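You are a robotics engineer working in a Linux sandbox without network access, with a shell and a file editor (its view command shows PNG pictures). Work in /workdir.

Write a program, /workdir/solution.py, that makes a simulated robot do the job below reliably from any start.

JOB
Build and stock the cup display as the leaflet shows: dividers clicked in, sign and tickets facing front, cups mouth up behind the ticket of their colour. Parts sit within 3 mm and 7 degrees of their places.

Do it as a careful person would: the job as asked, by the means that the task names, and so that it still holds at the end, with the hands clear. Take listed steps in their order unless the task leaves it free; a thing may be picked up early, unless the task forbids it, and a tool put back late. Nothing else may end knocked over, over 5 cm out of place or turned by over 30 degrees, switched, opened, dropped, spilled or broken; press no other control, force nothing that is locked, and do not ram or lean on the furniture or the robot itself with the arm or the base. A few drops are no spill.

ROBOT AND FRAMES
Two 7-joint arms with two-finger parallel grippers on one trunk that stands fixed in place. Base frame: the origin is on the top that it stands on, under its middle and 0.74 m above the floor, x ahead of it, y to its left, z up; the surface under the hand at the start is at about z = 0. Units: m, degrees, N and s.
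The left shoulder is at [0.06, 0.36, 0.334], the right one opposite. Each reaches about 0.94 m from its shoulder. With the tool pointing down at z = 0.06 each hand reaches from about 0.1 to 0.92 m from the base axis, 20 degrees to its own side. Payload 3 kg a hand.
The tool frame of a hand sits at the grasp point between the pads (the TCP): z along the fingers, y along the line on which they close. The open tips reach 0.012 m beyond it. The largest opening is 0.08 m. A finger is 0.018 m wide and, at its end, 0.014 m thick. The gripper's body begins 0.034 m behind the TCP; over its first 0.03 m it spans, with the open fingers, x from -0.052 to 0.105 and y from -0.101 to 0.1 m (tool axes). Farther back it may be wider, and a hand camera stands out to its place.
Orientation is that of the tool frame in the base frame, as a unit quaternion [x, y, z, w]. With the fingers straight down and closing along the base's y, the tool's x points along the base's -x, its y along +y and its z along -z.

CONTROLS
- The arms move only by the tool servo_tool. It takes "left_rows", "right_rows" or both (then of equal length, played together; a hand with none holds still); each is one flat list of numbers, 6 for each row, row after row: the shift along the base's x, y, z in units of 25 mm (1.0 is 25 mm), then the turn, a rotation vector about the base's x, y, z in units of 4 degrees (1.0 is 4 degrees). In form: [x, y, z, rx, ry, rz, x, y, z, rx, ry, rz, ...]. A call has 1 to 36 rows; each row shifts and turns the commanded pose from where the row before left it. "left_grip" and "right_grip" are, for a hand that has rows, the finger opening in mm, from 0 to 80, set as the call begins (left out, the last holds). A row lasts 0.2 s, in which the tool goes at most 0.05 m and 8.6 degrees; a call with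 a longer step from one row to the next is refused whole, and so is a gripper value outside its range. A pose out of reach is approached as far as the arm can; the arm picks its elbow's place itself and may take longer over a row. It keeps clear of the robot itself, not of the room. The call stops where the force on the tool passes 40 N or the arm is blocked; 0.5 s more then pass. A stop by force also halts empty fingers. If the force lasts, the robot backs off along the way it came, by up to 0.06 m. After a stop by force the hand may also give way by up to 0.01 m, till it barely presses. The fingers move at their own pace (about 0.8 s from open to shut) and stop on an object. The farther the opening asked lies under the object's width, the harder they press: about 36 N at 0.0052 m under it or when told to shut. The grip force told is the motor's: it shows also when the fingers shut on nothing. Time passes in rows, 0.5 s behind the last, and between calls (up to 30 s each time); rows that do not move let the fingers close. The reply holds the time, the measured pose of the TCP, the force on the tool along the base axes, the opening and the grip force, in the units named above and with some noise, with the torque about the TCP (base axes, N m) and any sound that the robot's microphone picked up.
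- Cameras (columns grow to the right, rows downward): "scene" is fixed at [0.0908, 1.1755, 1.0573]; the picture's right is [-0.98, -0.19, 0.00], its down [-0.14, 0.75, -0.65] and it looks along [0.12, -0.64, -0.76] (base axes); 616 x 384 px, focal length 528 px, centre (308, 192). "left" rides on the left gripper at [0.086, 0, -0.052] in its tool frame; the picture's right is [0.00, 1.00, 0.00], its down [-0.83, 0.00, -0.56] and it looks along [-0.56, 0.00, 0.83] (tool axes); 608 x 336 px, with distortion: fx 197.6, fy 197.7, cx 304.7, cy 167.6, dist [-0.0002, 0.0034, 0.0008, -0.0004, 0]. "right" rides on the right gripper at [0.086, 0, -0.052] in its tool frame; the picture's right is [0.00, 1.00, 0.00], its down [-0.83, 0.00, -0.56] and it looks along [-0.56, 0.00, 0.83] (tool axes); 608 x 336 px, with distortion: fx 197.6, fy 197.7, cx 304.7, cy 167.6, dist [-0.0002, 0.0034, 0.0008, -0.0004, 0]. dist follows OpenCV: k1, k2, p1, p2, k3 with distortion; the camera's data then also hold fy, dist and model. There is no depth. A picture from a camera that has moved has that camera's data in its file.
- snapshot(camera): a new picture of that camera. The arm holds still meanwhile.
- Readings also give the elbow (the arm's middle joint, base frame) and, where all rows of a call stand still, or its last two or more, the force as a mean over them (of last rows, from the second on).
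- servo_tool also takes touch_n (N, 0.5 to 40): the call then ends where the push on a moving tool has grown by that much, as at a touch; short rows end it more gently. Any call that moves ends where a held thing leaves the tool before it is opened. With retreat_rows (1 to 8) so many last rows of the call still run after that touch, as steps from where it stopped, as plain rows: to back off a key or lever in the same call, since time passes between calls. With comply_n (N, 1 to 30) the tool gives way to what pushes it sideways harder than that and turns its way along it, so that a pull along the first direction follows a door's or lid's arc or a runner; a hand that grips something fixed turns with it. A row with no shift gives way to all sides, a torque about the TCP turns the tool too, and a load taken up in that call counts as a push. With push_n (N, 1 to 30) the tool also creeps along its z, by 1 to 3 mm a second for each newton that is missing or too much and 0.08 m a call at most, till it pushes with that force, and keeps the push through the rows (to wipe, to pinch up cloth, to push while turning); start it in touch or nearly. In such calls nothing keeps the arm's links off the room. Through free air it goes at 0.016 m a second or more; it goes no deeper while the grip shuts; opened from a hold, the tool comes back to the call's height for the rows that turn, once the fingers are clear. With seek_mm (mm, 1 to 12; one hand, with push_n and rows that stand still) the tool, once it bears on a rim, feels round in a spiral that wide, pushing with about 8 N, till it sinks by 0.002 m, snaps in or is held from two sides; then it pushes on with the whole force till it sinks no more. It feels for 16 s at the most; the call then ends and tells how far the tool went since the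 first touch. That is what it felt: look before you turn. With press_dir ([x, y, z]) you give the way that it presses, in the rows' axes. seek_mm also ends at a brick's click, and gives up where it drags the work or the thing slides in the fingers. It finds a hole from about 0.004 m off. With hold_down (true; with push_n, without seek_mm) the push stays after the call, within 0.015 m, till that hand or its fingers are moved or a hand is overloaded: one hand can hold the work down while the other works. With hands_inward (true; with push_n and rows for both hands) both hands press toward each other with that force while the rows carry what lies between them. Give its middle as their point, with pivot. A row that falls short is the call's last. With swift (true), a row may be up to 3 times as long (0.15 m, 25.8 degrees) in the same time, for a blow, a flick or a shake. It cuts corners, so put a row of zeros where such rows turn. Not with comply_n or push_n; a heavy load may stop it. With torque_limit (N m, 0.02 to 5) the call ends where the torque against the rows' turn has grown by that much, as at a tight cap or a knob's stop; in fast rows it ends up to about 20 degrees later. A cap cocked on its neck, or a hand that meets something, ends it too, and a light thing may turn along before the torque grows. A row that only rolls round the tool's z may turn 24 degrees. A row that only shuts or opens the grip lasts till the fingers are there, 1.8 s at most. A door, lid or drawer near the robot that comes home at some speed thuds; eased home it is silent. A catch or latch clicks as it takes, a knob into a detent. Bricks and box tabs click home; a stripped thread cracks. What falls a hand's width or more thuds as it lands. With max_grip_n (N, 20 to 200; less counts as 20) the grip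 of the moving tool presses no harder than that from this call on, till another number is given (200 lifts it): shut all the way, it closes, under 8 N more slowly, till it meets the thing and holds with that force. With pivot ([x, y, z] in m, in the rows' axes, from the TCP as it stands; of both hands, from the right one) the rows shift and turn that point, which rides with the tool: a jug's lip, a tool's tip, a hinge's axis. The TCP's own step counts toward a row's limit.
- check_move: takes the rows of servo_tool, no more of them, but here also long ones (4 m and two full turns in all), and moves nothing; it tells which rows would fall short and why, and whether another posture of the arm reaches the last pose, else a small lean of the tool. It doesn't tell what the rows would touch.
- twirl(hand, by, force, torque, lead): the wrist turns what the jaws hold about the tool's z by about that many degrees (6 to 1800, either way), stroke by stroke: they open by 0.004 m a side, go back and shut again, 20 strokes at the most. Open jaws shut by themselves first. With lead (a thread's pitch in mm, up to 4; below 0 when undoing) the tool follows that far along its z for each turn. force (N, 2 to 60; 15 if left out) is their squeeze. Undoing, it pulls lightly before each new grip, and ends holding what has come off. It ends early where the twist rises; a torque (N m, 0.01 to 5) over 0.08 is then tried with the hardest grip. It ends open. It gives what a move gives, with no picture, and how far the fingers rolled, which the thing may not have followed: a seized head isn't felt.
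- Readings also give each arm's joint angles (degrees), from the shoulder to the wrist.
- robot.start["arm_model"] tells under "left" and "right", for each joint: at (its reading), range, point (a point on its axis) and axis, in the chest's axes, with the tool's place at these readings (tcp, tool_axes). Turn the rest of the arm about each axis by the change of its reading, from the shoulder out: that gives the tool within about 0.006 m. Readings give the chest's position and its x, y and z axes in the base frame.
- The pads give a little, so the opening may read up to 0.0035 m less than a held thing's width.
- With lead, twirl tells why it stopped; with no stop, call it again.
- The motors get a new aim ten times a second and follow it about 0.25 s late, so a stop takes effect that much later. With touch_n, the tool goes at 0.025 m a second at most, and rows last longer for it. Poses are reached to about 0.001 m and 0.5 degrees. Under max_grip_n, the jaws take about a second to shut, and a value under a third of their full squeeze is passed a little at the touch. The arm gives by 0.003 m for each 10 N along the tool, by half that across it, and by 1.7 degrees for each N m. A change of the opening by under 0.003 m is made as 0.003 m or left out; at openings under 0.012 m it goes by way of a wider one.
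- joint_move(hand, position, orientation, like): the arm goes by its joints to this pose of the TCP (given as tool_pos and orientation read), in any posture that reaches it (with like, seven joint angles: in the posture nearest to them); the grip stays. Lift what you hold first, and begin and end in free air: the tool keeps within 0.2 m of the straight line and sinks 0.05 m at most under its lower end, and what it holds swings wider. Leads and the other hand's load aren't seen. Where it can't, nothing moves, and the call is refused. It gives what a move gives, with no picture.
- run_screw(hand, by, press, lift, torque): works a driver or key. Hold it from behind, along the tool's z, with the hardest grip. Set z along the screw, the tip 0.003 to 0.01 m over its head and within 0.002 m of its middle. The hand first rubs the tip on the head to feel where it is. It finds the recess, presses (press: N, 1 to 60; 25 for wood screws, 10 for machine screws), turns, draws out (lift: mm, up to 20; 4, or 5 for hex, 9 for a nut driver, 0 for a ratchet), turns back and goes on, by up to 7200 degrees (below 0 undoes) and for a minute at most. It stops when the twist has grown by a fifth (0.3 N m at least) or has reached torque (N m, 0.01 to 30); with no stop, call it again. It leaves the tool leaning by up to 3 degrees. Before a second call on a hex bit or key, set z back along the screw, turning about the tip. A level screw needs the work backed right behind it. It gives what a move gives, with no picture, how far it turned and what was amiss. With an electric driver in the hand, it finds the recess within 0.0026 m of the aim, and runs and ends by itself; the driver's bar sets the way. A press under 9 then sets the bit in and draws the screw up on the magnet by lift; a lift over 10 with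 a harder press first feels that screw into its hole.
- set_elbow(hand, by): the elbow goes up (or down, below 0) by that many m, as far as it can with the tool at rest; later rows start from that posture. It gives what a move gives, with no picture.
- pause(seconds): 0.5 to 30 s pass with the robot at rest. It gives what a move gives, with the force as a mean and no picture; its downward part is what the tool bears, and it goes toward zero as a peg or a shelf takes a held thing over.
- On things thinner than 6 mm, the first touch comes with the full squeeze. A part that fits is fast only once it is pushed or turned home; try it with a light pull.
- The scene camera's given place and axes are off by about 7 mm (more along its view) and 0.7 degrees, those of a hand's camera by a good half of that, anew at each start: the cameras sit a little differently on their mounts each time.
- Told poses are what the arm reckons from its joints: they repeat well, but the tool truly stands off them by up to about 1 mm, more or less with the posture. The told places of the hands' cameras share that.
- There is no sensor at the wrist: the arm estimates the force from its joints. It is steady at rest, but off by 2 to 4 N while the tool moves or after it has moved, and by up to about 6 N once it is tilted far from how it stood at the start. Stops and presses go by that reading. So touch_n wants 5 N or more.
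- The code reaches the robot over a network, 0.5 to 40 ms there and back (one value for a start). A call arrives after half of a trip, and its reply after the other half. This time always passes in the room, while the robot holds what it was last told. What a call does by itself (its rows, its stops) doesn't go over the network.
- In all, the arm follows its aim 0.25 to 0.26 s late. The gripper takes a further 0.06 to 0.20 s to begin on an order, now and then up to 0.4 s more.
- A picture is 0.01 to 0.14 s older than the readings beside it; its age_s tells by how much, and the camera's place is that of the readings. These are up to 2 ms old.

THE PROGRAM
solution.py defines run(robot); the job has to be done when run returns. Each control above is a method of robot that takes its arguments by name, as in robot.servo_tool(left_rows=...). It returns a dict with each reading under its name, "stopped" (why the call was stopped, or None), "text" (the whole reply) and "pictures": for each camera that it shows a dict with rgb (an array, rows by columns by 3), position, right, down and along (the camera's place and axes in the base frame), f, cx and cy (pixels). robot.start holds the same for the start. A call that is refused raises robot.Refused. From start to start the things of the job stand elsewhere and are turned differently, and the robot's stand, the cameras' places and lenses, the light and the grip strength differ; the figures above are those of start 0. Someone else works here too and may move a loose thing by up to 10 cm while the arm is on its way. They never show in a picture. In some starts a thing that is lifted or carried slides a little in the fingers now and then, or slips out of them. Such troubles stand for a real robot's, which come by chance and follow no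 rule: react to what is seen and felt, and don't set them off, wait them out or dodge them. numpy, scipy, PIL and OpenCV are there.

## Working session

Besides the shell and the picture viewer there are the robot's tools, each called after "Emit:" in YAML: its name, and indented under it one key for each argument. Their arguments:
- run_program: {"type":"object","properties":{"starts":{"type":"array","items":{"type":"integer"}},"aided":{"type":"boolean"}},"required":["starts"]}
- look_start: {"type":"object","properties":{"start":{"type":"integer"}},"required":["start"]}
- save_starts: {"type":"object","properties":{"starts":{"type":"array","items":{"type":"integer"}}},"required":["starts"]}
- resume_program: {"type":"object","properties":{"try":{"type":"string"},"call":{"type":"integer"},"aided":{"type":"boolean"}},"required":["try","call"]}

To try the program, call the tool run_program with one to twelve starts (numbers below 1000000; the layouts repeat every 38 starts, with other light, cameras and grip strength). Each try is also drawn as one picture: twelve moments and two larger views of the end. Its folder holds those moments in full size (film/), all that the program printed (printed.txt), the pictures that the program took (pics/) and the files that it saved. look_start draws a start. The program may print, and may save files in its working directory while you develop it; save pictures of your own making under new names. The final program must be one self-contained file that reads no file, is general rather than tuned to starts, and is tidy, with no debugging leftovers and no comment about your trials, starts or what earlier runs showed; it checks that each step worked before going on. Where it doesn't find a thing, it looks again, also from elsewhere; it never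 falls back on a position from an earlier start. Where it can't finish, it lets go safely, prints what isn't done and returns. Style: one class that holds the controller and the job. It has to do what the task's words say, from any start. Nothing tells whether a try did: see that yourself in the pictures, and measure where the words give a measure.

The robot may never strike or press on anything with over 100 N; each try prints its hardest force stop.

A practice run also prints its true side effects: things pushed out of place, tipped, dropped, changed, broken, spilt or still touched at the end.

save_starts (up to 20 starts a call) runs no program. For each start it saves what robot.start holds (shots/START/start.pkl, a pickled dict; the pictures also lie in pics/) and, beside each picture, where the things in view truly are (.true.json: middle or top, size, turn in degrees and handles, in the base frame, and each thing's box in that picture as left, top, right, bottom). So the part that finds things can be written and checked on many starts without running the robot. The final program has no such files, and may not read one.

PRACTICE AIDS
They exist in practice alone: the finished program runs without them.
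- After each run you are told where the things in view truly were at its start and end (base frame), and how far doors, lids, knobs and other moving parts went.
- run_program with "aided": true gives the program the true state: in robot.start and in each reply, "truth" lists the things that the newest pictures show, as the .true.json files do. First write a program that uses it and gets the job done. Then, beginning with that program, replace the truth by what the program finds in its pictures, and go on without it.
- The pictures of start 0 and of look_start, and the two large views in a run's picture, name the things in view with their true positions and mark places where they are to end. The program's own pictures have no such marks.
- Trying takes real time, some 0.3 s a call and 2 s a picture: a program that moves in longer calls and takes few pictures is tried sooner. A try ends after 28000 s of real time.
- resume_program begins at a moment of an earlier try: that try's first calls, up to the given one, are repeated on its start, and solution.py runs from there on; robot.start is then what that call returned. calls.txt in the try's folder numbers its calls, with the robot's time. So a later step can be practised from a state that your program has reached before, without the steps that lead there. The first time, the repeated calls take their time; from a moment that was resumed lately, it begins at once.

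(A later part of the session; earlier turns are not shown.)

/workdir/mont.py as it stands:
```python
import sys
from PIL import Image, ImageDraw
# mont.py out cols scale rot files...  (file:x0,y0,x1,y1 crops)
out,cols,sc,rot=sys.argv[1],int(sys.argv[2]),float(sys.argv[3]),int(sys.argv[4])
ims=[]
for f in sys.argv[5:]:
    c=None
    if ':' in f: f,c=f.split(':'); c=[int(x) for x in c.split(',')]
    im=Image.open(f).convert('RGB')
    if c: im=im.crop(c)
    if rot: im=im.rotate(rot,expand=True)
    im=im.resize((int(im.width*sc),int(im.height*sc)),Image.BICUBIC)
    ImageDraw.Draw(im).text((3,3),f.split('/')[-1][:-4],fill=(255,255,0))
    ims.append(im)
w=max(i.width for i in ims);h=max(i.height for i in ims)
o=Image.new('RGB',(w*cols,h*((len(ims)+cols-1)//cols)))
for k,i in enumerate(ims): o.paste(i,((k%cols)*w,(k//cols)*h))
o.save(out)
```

```bash
cd /workdir; R=$(ls -d runs/* | tail -1); cat $R/log.txt | sed 's/  */ /g' | grep -vE '^(left_|right_|chest|time_s)' | cut -c1-420;  python3 mont.py tmp/a.png 2 1.4 180 $(ls $R/pics/*right.png | tail -n +2)
```

```text
 [ 32. -20. 1. 140. 1. 60. 33.] dq [-2.3 -0.2 2.1 0.2 0.9 -0.1 -0.7] dt 1.9
 l [419.7 120.6 330.2] e [-0.3 0.6 0.2] [-0.1 -0.1 0.1] F [2 1 0] w 80.0 
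 [ 5. -27. 10. 153. 66. 60. -114.] dq [-0.4 -0.1 0.3 0. 0.1 0.1 -0.1] dt 3.0
 r [ 419.7 -139.7 329.8] e [-0.3 0.3 -0.2] [ 0. -0. 0.] F [-1 -1 -1] w 80.0 
 l [419.9 99.8 329.9] e [-0.1 -0.2 -0.1] [ 0.2 -0. 0.2] F [0 2 2] w 80.0 
 l [420. 99.7 329.7] e [ 0. -0.3 -0.3] [ 0.1 -0. -53.7] F [3 3 2] w 80.0 ["left hand out of reach, approached as far as the arm can: row 6 (row 6: the arm would meet the robot's body; short by 0.0 m and 7.0 degrees)"]
 l [420. 99.7 329.7] e [ 0. -0.3 -0.3] [ 0.1 0.1 -143.7] F [2 3 2] w 10.5 ["left hand out of reach, approached as far as the arm can: row 1 (row 1: the arm would meet the robot's body; short by 0.0 m and 8.0 degrees)"]
(array([0.42 , 0.0997, 0.3297]), Rotation.from_matrix(array([[ 0.59137933, -0.806393 , 0.00090403],
 [-0.806393 , -0.59137733, 0.00178406],
 [-0.00090403, -0.00178406, -0.999998 ]])))
 [ 7. -34. 2. 148. 1. 65. 8.] dq [-0.4 0.1 0.4 -0.1 0.1 0. -0.1] dt 3.3
 l [420.2 300.2 350.1] e [0.2 0.2 0.1] [0.1 0. 0. ] F [2 2 3] w 10.5 
 [ 8. -25. 1. 149. 1. 56. 8.] dq [-0.6 -0. 0.7 0.1 0.1 -0.1 0.1] dt 3.6
 r [ 450.2 -299.6 300.1] e [0.2 0.4 0.1] [-0.1 -0.2 -0.1] F [-2 1 -1] w 80.0 
[[ -77. 17. 111. 166. 141. -26. -203.]
 [ 103. -17. -69. 166. 141. -26. -203.]
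 [ -75. 19. 110. 166. 137. -27. -198.]
 [ 105. -19. -70. 166. 137. -27. -198.]
 [ -73. 22. 109. 167. 132. -29. -192.]
 [ 107. -22. -71. 167. 132. -29. -192.]
 [ -71. 26. 108. 168. 127. -31. -187.]
 [ 109. -26. -72. 168. 127. -31. -187.]
 [ 112. 24. -109. 168. -129. -30. 41.]
 [ -68. -24. 71. 168. -129. -30. 41.]
 [ 114. 21. -110. 167. -134. -28. 47.]
 [ -66. -21. 70. 167. -134. -28. 47.]
 [ 116. 18. -110. 166. -139. -27. 52.]
 [ -64. -18. 70. 166. -139. -27. 52.]
 [ 118. 16. -111. 165. -143. -25. 58.]
 [ -62. -16. 69. 165. -143. -25. 58.]
 [ 120. 14. -112. 164. -148. -24. 63.]
 [ -60. -14. 68. 164. -148. -24. 63.]
 [ 123. 12. -113. 164. -152. -24. 69.]
 [ -57. -12. 67. 164. -152. -24. 69.]
 [ 126. 10. -115. 163. -156. -23. 75.]
 [ -54. -10. 65. 163. -156. -23. 75.]
 [ 130. 8. -117. 163. -160. -22. 80.]
 [ -50. -8. 63. 163. -160. -22. 80.]]
[[ 113. 23. -109. 168. -131. -29. -137.]
 [ -67. -23. 71. 168. -131. -29. -137.]
 [ 115. 20. -110. 167. -136. -27. -131.]
 [ -65. -20. 70. 167. -136. -27. -131.]
 [ 117. 17. -111. 166. -140. -26. -126.]
 [ -63. -17. 69. 166. -140. -26. -126.]
 [ 119. 15. -111. 165. -145. -25. -120.]
 [ -61. -15. 69. 165. -145. -25. -120.]
 [ 121. 13. -112. 164. -149. -24. -114.]
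 [ -59. -13. 68. 164. -149. -24. -114.]
 [ 124. 11. -114. 163. -154. -23. -109.]
 [ -56. -11. 66. 163. -154. -23. -109.]
 [ 127. 9. -116. 163. -158. -23. -103.]
 [ -53. -9. 64. 163. -158. -23. -103.]
 [ 132. 8. -119. 162. -162. -22. -98.]
 [ -48. -8. 61. 162. -162. -22. -98.]
 [ -89. 8. 117. 163. 160. -22. -48.]
 [ 91. -8. -63. 163. 160. -22. -48.]
 [ -85. 10. 115. 163. 156. -23. -42.]
 [ 95. -10. -65. 163. 156. -23. -42.]
 [ -82. 12. 113. 164. 152. -24. -37.]
 [ 98. -12. -67. 164. 152. -24. -37.]
 [ -80. 14. 112. 164. 147. -24. -31.]
 [ 100. -14. -68. 164. 147. -24. -31.]
 [ -78. 16. 111. 165. 143. -25. -26.]
 [ 102. -16. -69. 165. 143. -25. -26.]
 [ -76. 18. 110. 166. 138. -27. -20.]
 [ 104. -18. -70. 166. 138. -27. -20.]
 [ -74. 21. 109. 167. 134. -28. -14.]
 [ 106. -21. -71. 167. 134. -28. -14.]
 [ -72. 24. 109. 168. 129. -30. -9.]
 [ 108. -24. -71. 168. 129. -30. -9.]]
right hand would fall short: row 1 (row 1: the arm would meet the robot's body; short by 0.097 m and 34.0 degrees; another posture of the arm reaches the last pose)
[118.0, 15.2, -111.3, 164.9, -144.4, -25.1, 59.1]
right hand would fall short: row 1, 2, 3 (row 1: the arm would meet the robot's body; short by 0.02 m and 0.0 degrees; no clear posture reaches the last pose from here; it does with the tool turned by [-11.0, 10.0, 0.0] degrees about the base axes)
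 r [ 244.4 -292.7 115.1] e [ 0.7 1.1 25.1] [-0.2 -0. -0.1] F [-2 0 -1] w 80.0 ["right hand out of reach, approached as far as the arm can: row 1 (row 1: the arm would meet the robot's body; short by 0.025 m and 0.0 degrees)"]
[114.8, 14.1, -107.7, 164.7, -144.5, -23.8, 59.6]
 r [ 244.4 -293. 123.4] e [ 0. -0.3 -21.7] [ 0. -0. 0.1] F [-1 -1 -2] w 80.0 ["right hand out of reach, approached as far as the arm can: row 1 (row 1: the arm would meet the robot's body; short by 0.021 m and 0.0 degrees)"]
[119.4, 16.2, -112.6, 164.9, -143.9, -26.1, 58.9]
[-59.8, -13.3, 67.8, 164.2, -148.3, -24.2, -116.0]
right hand would fall short: row 1, 2, 3 (row 1: the arm would meet the robot's body; short by 0.021 m and 0.0 degrees; no clear posture reaches the last pose from here; it does with the tool turned by [-1.0, 15.0, 0.0] degrees about the base axes)
 r [ 244.1 -293.3 116.5] e [-0.3 -0.1 26.6] [-0.1 0.1 0. ] F [-1 0 2] w 80.0 ["right hand out of reach, approached as far as the arm can: row 1 (row 1: the arm would meet the robot's body; short by 0.026 m and 0.0 degrees)"]
[-61.9, -12.4, 70.1, 164.1, -148.8, -23.3, -115.5]
 r [ 244.2 -292.7 146.1] e [ 0.1 0.6 -0.4] [-0.1 -0.1 -0. ] F [-2 0 -2] w 80.0 
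[-50.8, -20.5, 57.6, 164.6, -145.3, -31.4, -119.7]
```

View /workdir/tmp/a.png

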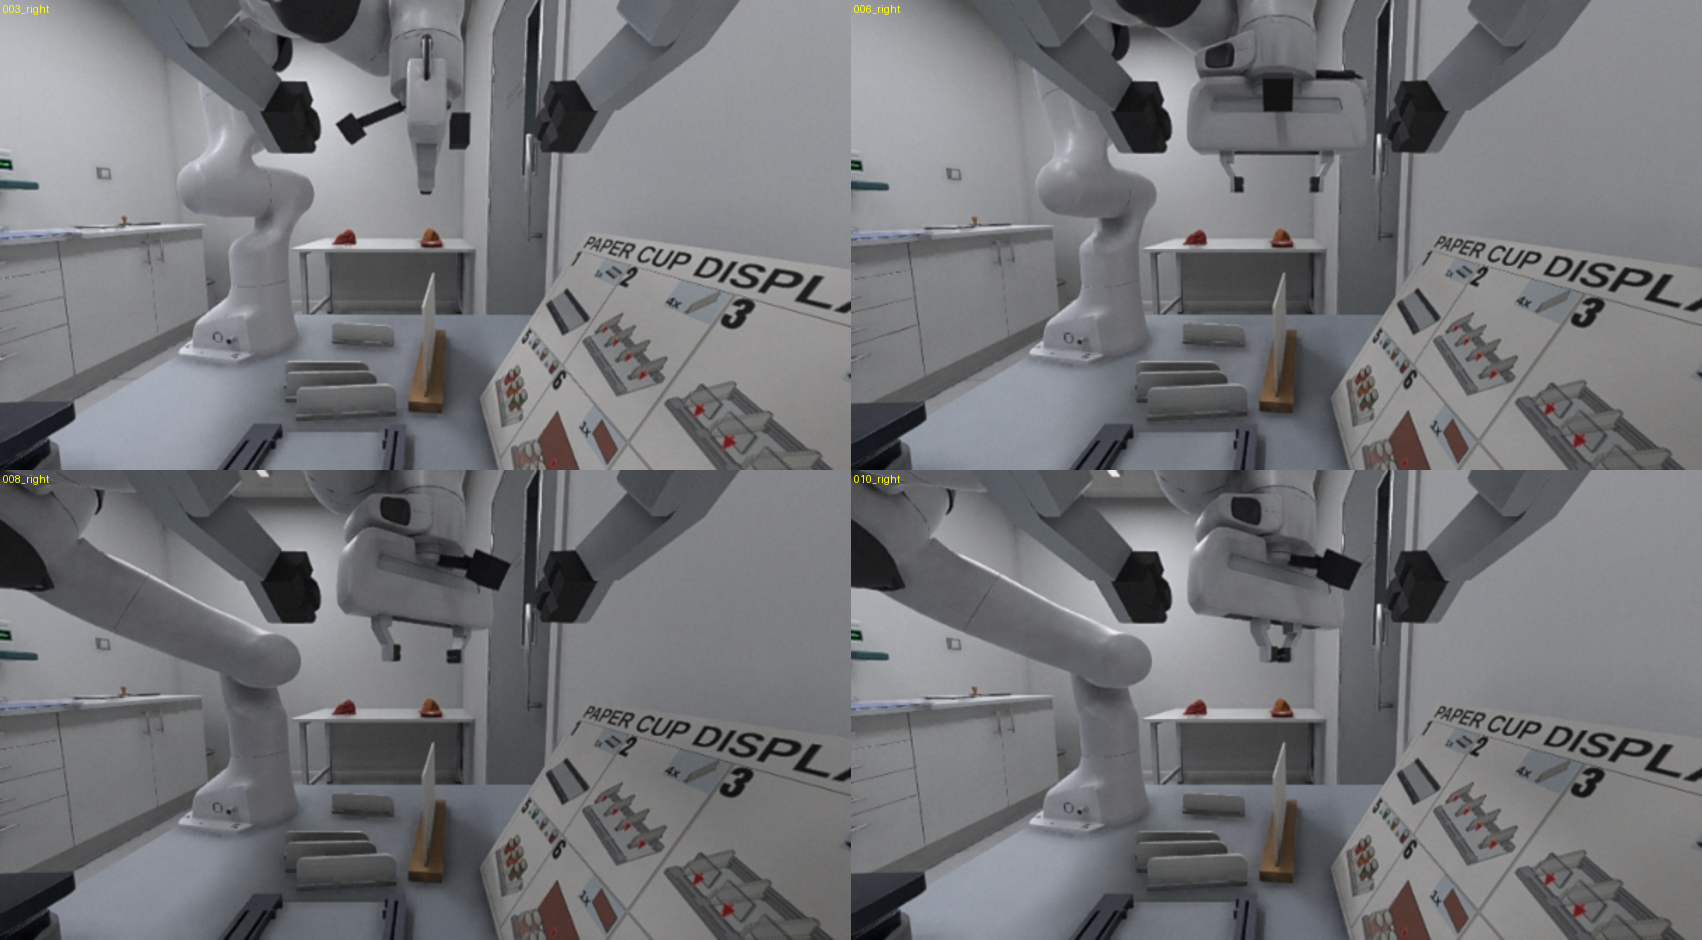

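```bash
cd /workdir; ls
```

```text
ba_tray.py
base.py
ex1.py
ex2.py
ex3.py
ex4.py
fit.py
kin.py
mont.py
pics
runs
shots
solution.py
start0
tab.py
tmp
vis.py
```

```bash
cd /workdir; cat base.py kin.py ex4.py; cat vis.py fit.py
```

```text
import numpy as np, json, pickle
from scipy.spatial.transform import Rotation as Rot
np.set_printoptions(suppress=True,linewidth=200)
DOWN=Rot.from_quat([0,1,0,0])
def rz(a): return Rot.from_euler('z',a,degrees=True)
def ry(a): return Rot.from_euler('y',a,degrees=True)
def rx(a): return Rot.from_euler('x',a,degrees=True)
CAM=np.array([0.086,0,-0.052]); ALONG=np.array([-0.56,0,0.828])
STD=set('time_s chest position chest axes'.split())
LOG=open('log.txt','w')
def print(*a): LOG.write(' '.join(str(x) for x in a)+'\n'); LOG.flush()
class B:
    def __init__(s,robot):
        s.r=robot; s.st=robot.start; s.cmd={h:s.pose(h) for h in ('left','right')}
    def pose(s,h): return np.array(s.st[h+'_tool_pos']),Rot.from_quat(s.st[h+'_orientation'])
    def show(s,h,tag=''):
        p1,R1=s.pose(h);p,R=s.cmd[h]
        extra=[l for l in s.st['text'].split('\n') if not l.startswith(('left_','right_','time_s','chest','left joints','right joints','stop'))]
        print(tag,h[0],np.round(p1*1000,1),'e',np.round((p1-p)*1000,1),(R1*R.inv()).as_rotvec(degrees=True).round(1),'F',np.round(s.st[h+'_ft_force']).astype(int),'w',round(s.st[h+'_width']*1000,1),s.st['stopped'] or '',extra or '')
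    def go(s,h,p,R=None,grip=None,step=0.045,still=0,tag='',**kw):
        p0,R0=s.cmd[h]; R=R0 if R is None else R; p=np.array(p,float);d=p-p0; rv=(R*R0.inv()).as_rotvec(degrees=True)
        n=int(min(36-still,max(1,np.ceil(np.linalg.norm(d)/step),np.ceil(np.linalg.norm(rv)/8))))
        row=list(d/n/0.025)+list(rv/n/4)
        a={h+'_rows':[float(x) for x in row*n+[0]*6*still]}
        if grip is not None: a[h+'_grip']=grip
        s.st=s.r.servo_tool(**a,**kw); s.cmd[h]=(p,R); s.show(h,tag)
        if s.st['stopped'] or 'push_n' in kw or 'out of reach' in s.st['text']: s.cmd[h]=s.pose(h)
        return s.st
    def rel(s,h,d,**kw): return s.go(h,s.cmd[h][0]+np.array(d)/1000,**kw)
    def grip(s,h,w,**kw): return s.rel(h,[0,0,0],grip=w,tag='grip',**kw)
    def snap(s,h): s.r.snapshot(camera=h)
    def look(s,h,target,dist,R):
        c=np.array(target)-R.apply(ALONG)*dist
        s.go(h,c-R.apply(CAM),R); s.snap(h)
import numpy as np
from scipy.spatial.transform import Rotation as Rot
DH=[(0,0.333,0),(0,0,-1),(0,0.316,1),(0.0825,0,1),(-0.0825,0.384,-1),(0,0,1),(0.088,0,1),(0,0.207,0)]
SIGN=np.array([1,1,1,-1,1,-1,1.]);ZERO=np.array([0,0,0,0,0,180,45.])
LO=np.radians([-164,-99,-164,-174,-164,1,-164.]);HI=np.radians([164,99,164,-6,164,213,164.])
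BASE=np.array([0.06,-0.36,0.001]);MIR={'right':np.ones(3),'left':np.array([1,-1,1.])}
def toq(r): return np.radians(SIGN*np.array(r)+ZERO)
def tor(q): return (np.degrees(q)-ZERO)*SIGN
MOUNT=np.radians(225)
def fk(h,q):
    q=np.atleast_2d(q);n=len(q);m=MIR[h]
    R=np.tile(np.eye(3),(n,1,1));p=np.tile(BASE,(n,1));Rs=[];ps=[]
    for (a,d,al),t in zip(DH,list(q.T)+[np.full(n,-MOUNT)]):
        x,y,z=R[:,:,0],R[:,:,1],R[:,:,2]
        if al:y,z=al*z,-al*y
        p=p+a*x+d*z;c,s=np.cos(t)[:,None],np.sin(t)[:,None]
        R=np.stack([c*x+s*y,c*y-s*x,z],2);Rs.append(R);ps.append(p)
    R=np.stack(Rs,1)*m[:,None];R[:,-1]*=m
    return R,np.stack(ps,1)*m
def dot(a,b): return (a*b).sum(-1)
def ik(h,p,R,q7):
    m=MIR[h];p=p*m;R=R*m[:,None]*m
    z7=R[:,:,2];a=(q7-MOUNT)[:,None]
    x6=np.cos(a)*R[:,:,0]-np.sin(a)*R[:,:,1];y6=-z7;z6=np.cross(x6,y6)
    v=BASE+[0,0,0.333]-(p-0.207*z7-0.088*x6)
    d2=dot(v,v);u,f=np.hypot(0.316,0.0825),np.hypot(0.384,0.0825)
    with np.errstate(invalid='ignore'):
        q4=np.arccos((u*u+f*f-d2)/(2*u*f))-np.pi-np.arctan2(0.0825,0.316)-np.arctan2(0.0825,0.384)
        c4,s4=np.cos(q4),np.sin(q4)
        ax=0.0825-0.0825*c4-0.316*s4; az=-0.384+0.0825*s4-0.316*c4
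        vx,vy=dot(v,x6),dot(v,y6)
        half=np.arccos(az/np.hypot(vx,vy))
    out=[]
    for sg in (1,-1):
        q6=(np.arctan2(vx,vy)+sg*half+0.5)%(2*np.pi)-0.5
        c,s=np.cos(q6)[:,None],np.sin(q6)[:,None]
        z5=s*x6+c*y6;x5=c*x6-s*y6;y5=-z6
        q5=np.arctan2(-dot(v,y5)*np.sign(ax),dot(v,x5)*np.sign(ax))
        x4=np.cos(q5)[:,None]*x5-np.sin(q5)[:,None]*y5
        x3=c4[:,None]*x4-s4[:,None]*z5;z3=s4[:,None]*x4+c4[:,None]*z5
        for side in (1,-1):
            q2=side*np.arccos(np.clip(z3[:,2],-1,1));q1=np.arctan2(side*z3[:,1],side*z3[:,0])
            z2=np.stack([-np.sin(q1),np.cos(q1),0*q1],1);x2=np.cross(z2,z3)
            out.append(np.stack([q1,q2,np.arctan2(dot(x3,z2),dot(x3,x2)),q4,q5,q6,q7],1))
    return np.stack(out,1)
def postures(h,p,R,n=110):
    q7=np.linspace(LO[6],HI[6],n)
    Q=ik(h,np.tile(p,(n,1)),np.tile(R,(n,1,1)),q7).reshape(-1,7)
    return Q[((Q>LO+0.03)&(Q<HI-0.03)).all(1)]
SPH=np.array([(0,0,-.08,0,.06),(0,0,-.03,0,.06),(0,0,0,-.12,.06),(0,0,0,-.17,.06),(0,0,-.025,-.07,.06),
(1,0,0,.03,.06),(1,0,0,.08,.06),(1,0,-.12,0,.06),(1,0,-.17,0,.06),(1,0,-.07,.025,.06),
(2,0,0,-.06,.05),(2,0,0,-.1,.06),(2,.08,.06,0,.055),(2,.08,.02,0,.055),(2,.04,.03,-.035,.055),
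(3,0,0,.02,.055),(3,0,0,.06,.055),(3,-.08,.095,0,.06),(3,-.08,.06,0,.055),(3,-.04,.035,.03,.055),
(4,0,.055,0,.052),(4,0,.075,0,.052),(4,0,0,-.22,.06),(4,0,.05,-.18,.05),(4,0,.075,-.14,.035),(4,0,.082,-.11,.033),(4,0,.087,-.08,.033),(4,0,.09,-.05,.035),
(5,0,0,0,.055),(5,.088,.035,0,.05),(5,.088,-.01,0,.05),(5,.045,0,0,.05),
(6,0,0,.08,.048),(6,.045,.045,.083,.028)])
def spheres(h,q):
    R,p=fk(h,q);i=SPH[:,0].astype(int)
    return p[:,i]+np.einsum('nkij,kj->nki',R[:,i],SPH[:,1:4])
def jm(b,h,q,tag=''):
    R,p=fk(h,q);R=Rot.from_matrix(R[0,-1]);p=p[0,-1];t=b.st['time_s']
    try: b.st=b.r.joint_move(hand=h,position=p.tolist(),orientation=R.as_quat().tolist(),like=tor(q).tolist())
    except b.r.Refused as e: print(tag,'REFUSED',tor(q).round(),e);return False
    b.cmd[h]=(p,R);print(tag,tor(q).round(),'dq',(np.array(b.st[h+'_joint angles'])-tor(q)).round(1),'dt',round(b.st['time_s']-t,1));b.show(h);return True
def near(h,p,R,like):
    Q=postures(h,np.array(p),R.as_matrix(),330);return Q[np.abs(Q-toq(like)).sum(1).argmin()]
def run(robot):
    b=B(robot);now=lambda h:b.st[h+'_joint angles']
    jm(b,'left',near('left',[0.42,0.12,0.33],DOWN,now('left')))
    R=rz(90)*ry(-50)*DOWN
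    jm(b,'right',near('right',[0.42,-0.14,0.33],R,now('right')));b.snap('right')
    b.go('left',[0.42,0.1,0.33],rz(90)*DOWN);b.snap('right')
    b.go('left',[0.42,0.1,0.33],rz(180)*DOWN);b.snap('right')
    b.go('left',[0.42,0.1,0.33],rz(270)*DOWN,grip=10);b.snap('right')
    print(b.pose('left'))
    jm(b,'left',near('left',[0.42,0.3,0.35],DOWN,[0,-20,0,140,0,60,0]))
    jm(b,'right',near('right',[0.45,-0.3,0.3],DOWN,[0,-20,0,140,0,60,0]))
    R=rz(94)*DOWN;Q=postures('right',np.array([.244,-.293,.12]),R.as_matrix(),60);print(tor(Q).round())
    R=rz(-86)*DOWN;Q=postures('right',np.array([.244,-.293,.12]),R.as_matrix(),60);print(tor(Q).round())
    print(robot.check_move(right_rows=[(.244-.45)/.025,.007/.025,-.18/.025,0,0,94/4])['text'])
    for R in (rz(94)*DOWN,rz(-86)*DOWN):
        try:
            b.st=robot.joint_move(hand='right',position=[.244,-.293,.12],orientation=R.as_quat().tolist());print(now('right'));b.cmd['right']=b.pose('right');robot.snapshot(camera='scene')
            print(robot.check_move(right_rows=[0,0,-1,0,0,0]*3)['text'])
            b.rel('right',[0,0,-30]);print(now('right'));b.rel('right',[0,0,30]);print(now('right'))
        except robot.Refused as e: print(e)
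import numpy as np, cv2, json, pickle
from PIL import Image
def load(path):
    d=json.load(open(path[:-4]+'.json'))
    for k in ('position','right','down','along'): d[k]=np.array(d[k])
    d['rgb']=np.array(Image.open(path).convert('RGB'))
    return d
def proj(c,P):
    P=np.asarray(P,float)-c['position']
    x,y,z=P@c['right'],P@c['down'],P@c['along']
    z=np.where(z>1e-3,z,np.nan)
    x=x/z;y=y/z
    if 'dist' in c:
        k1,k2,p1,p2,k3=c['dist'];r=x*x+y*y;s=1+r*(k1+r*(k2+r*k3))
        x,y=x*s+2*p1*x*y+p2*(r+2*x*x),y*s+p1*(r+2*y*y)+2*p2*x*y
    return np.stack([c['cx']+c['f']*x,c['cy']+c.get('fy',c['f'])*y],-1)
def rect(c,o,u,v,nu,nv,off=0.0):
    g=np.array(o)+np.arange(nu)[None,:,None]*np.array(u)+np.arange(nv)[:,None,None]*np.array(v)
    m=np.nan_to_num(proj(c,g)+off,nan=-10).astype(np.float32)
    return cv2.remap(c['rgb'],m[...,0],m[...,1],cv2.INTER_CUBIC)
def shift(s):
    T=json.load(open(f'/workdir/shots/{s}/pics/000_scene.true.json'))['things']
    y=max(t['centre'][1] for t in T if t['name']=='small green cup' and t['centre'][0]<0.4)
    return round((y-0.148)/0.1)*0.1
import numpy as np, cv2
from scipy.spatial.transform import Rotation as Rot
from scipy.ndimage import map_coordinates
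from scipy.optimize import least_squares
from vis import *
def corrected(c,e):
    "e: 6 numbers; shift (m) and turn (rad) in camera axes"
    A=np.array([c['right'],c['down'],c['along']]).T
    u,_,vt=np.linalg.svd(A);A=u@vt
    d=dict(c); d['position']=c['position']+A@e[:3]; B=A@Rot.from_rotvec(e[3:6]).as_matrix()
    d['right'],d['down'],d['along']=B.T
    if len(e)>6: d['f']=c['f']*(1+e[6]); d['fy']=c['fy']*(1+e[6])
    if len(e)>7: d['cx']=c['cx']+e[7]; d['cy']=c['cy']+e[8]
    return d
def gray(c,lin=False):
    g=c['rgb'].astype(np.float32).mean(2)
    if lin: g=(g/255)**2.2*255*3
    return cv2.GaussianBlur(g,(0,0),0.6)
def samples(segs,n):
    "segs: list of (a,b,pol); returns points, dirs; dark side is to the left of a->b seen from +z if pol=1"
    P=[];D=[];I=[]
    for k,((a,b),m) in enumerate(zip(segs,n)):
        a=np.array(a);b=np.array(b)
        t=(np.arange(m)+0.5)/m
        if m==1: t=np.array([.5])
        else: t=0.08+0.84*t
        P.append(a+t[:,None]*(b-a));D.append(np.tile((b-a)/np.linalg.norm(b-a),(m,1)));I+= [k]*m
    return np.vstack(P),np.vstack(D),np.array(I)
def search(c,g,P,D,S,rad,minc=2.0):
    "S: 3D vector pointing to the brighter side. returns target px, normal, strength"
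    p=proj(c,P);t=proj(c,P+D*1e-4)-p;t/=np.linalg.norm(t,axis=1)[:,None]
    n=np.stack([-t[:,1],t[:,0]],1); s=proj(c,P+S*1e-4)-p
    n*=np.sign((n*s).sum(1))[:,None]
    o=np.arange(-rad-0.5,rad+0.51,0.25)
    v=0
    for w in (-1,0,1):
        q=p[:,None]+o[None,:,None]*n[:,None]+w*t[:,None]
        v=v+map_coordinates(g,[np.nan_to_num(q[...,1]),np.nan_to_num(q[...,0])],order=1,mode='nearest')/3
    gr=v[:,4:]-v[:,:-4];o=o[2:-2]
    k=np.clip(gr.argmax(1),1,len(o)-2);i=np.arange(len(k))
    a,b,cc=gr[i,k-1],gr[i,k],gr[i,k+1]
    off=o[k]+0.25*np.clip(0.5*(a-cc)/np.minimum(a-2*b+cc,-1e-6),-1,1)
    H,W=g.shape
    ok=(b>minc)&(b>=a)&(b>=cc)&(p[:,0]>3)&(p[:,0]<W-4)&(p[:,1]>3)&(p[:,1]<H-4)
    return p+off[:,None]*n,n,b,ok
def draw(c,segs,sc=3,col=(255,0,0)):
    im=cv2.resize(np.clip(c['rgb']*1.5,0,255).astype(np.uint8),None,fx=sc,fy=sc,interpolation=cv2.INTER_CUBIC)
    for a,b in segs:
        p=proj(c,np.linspace(a,b,12))
        if np.isnan(p).any(): continue
        cv2.polylines(im,[np.round(((p+0.5)*sc-0.5)*16).astype(np.int32)],False,col,1,cv2.LINE_AA,4)
    return im
```

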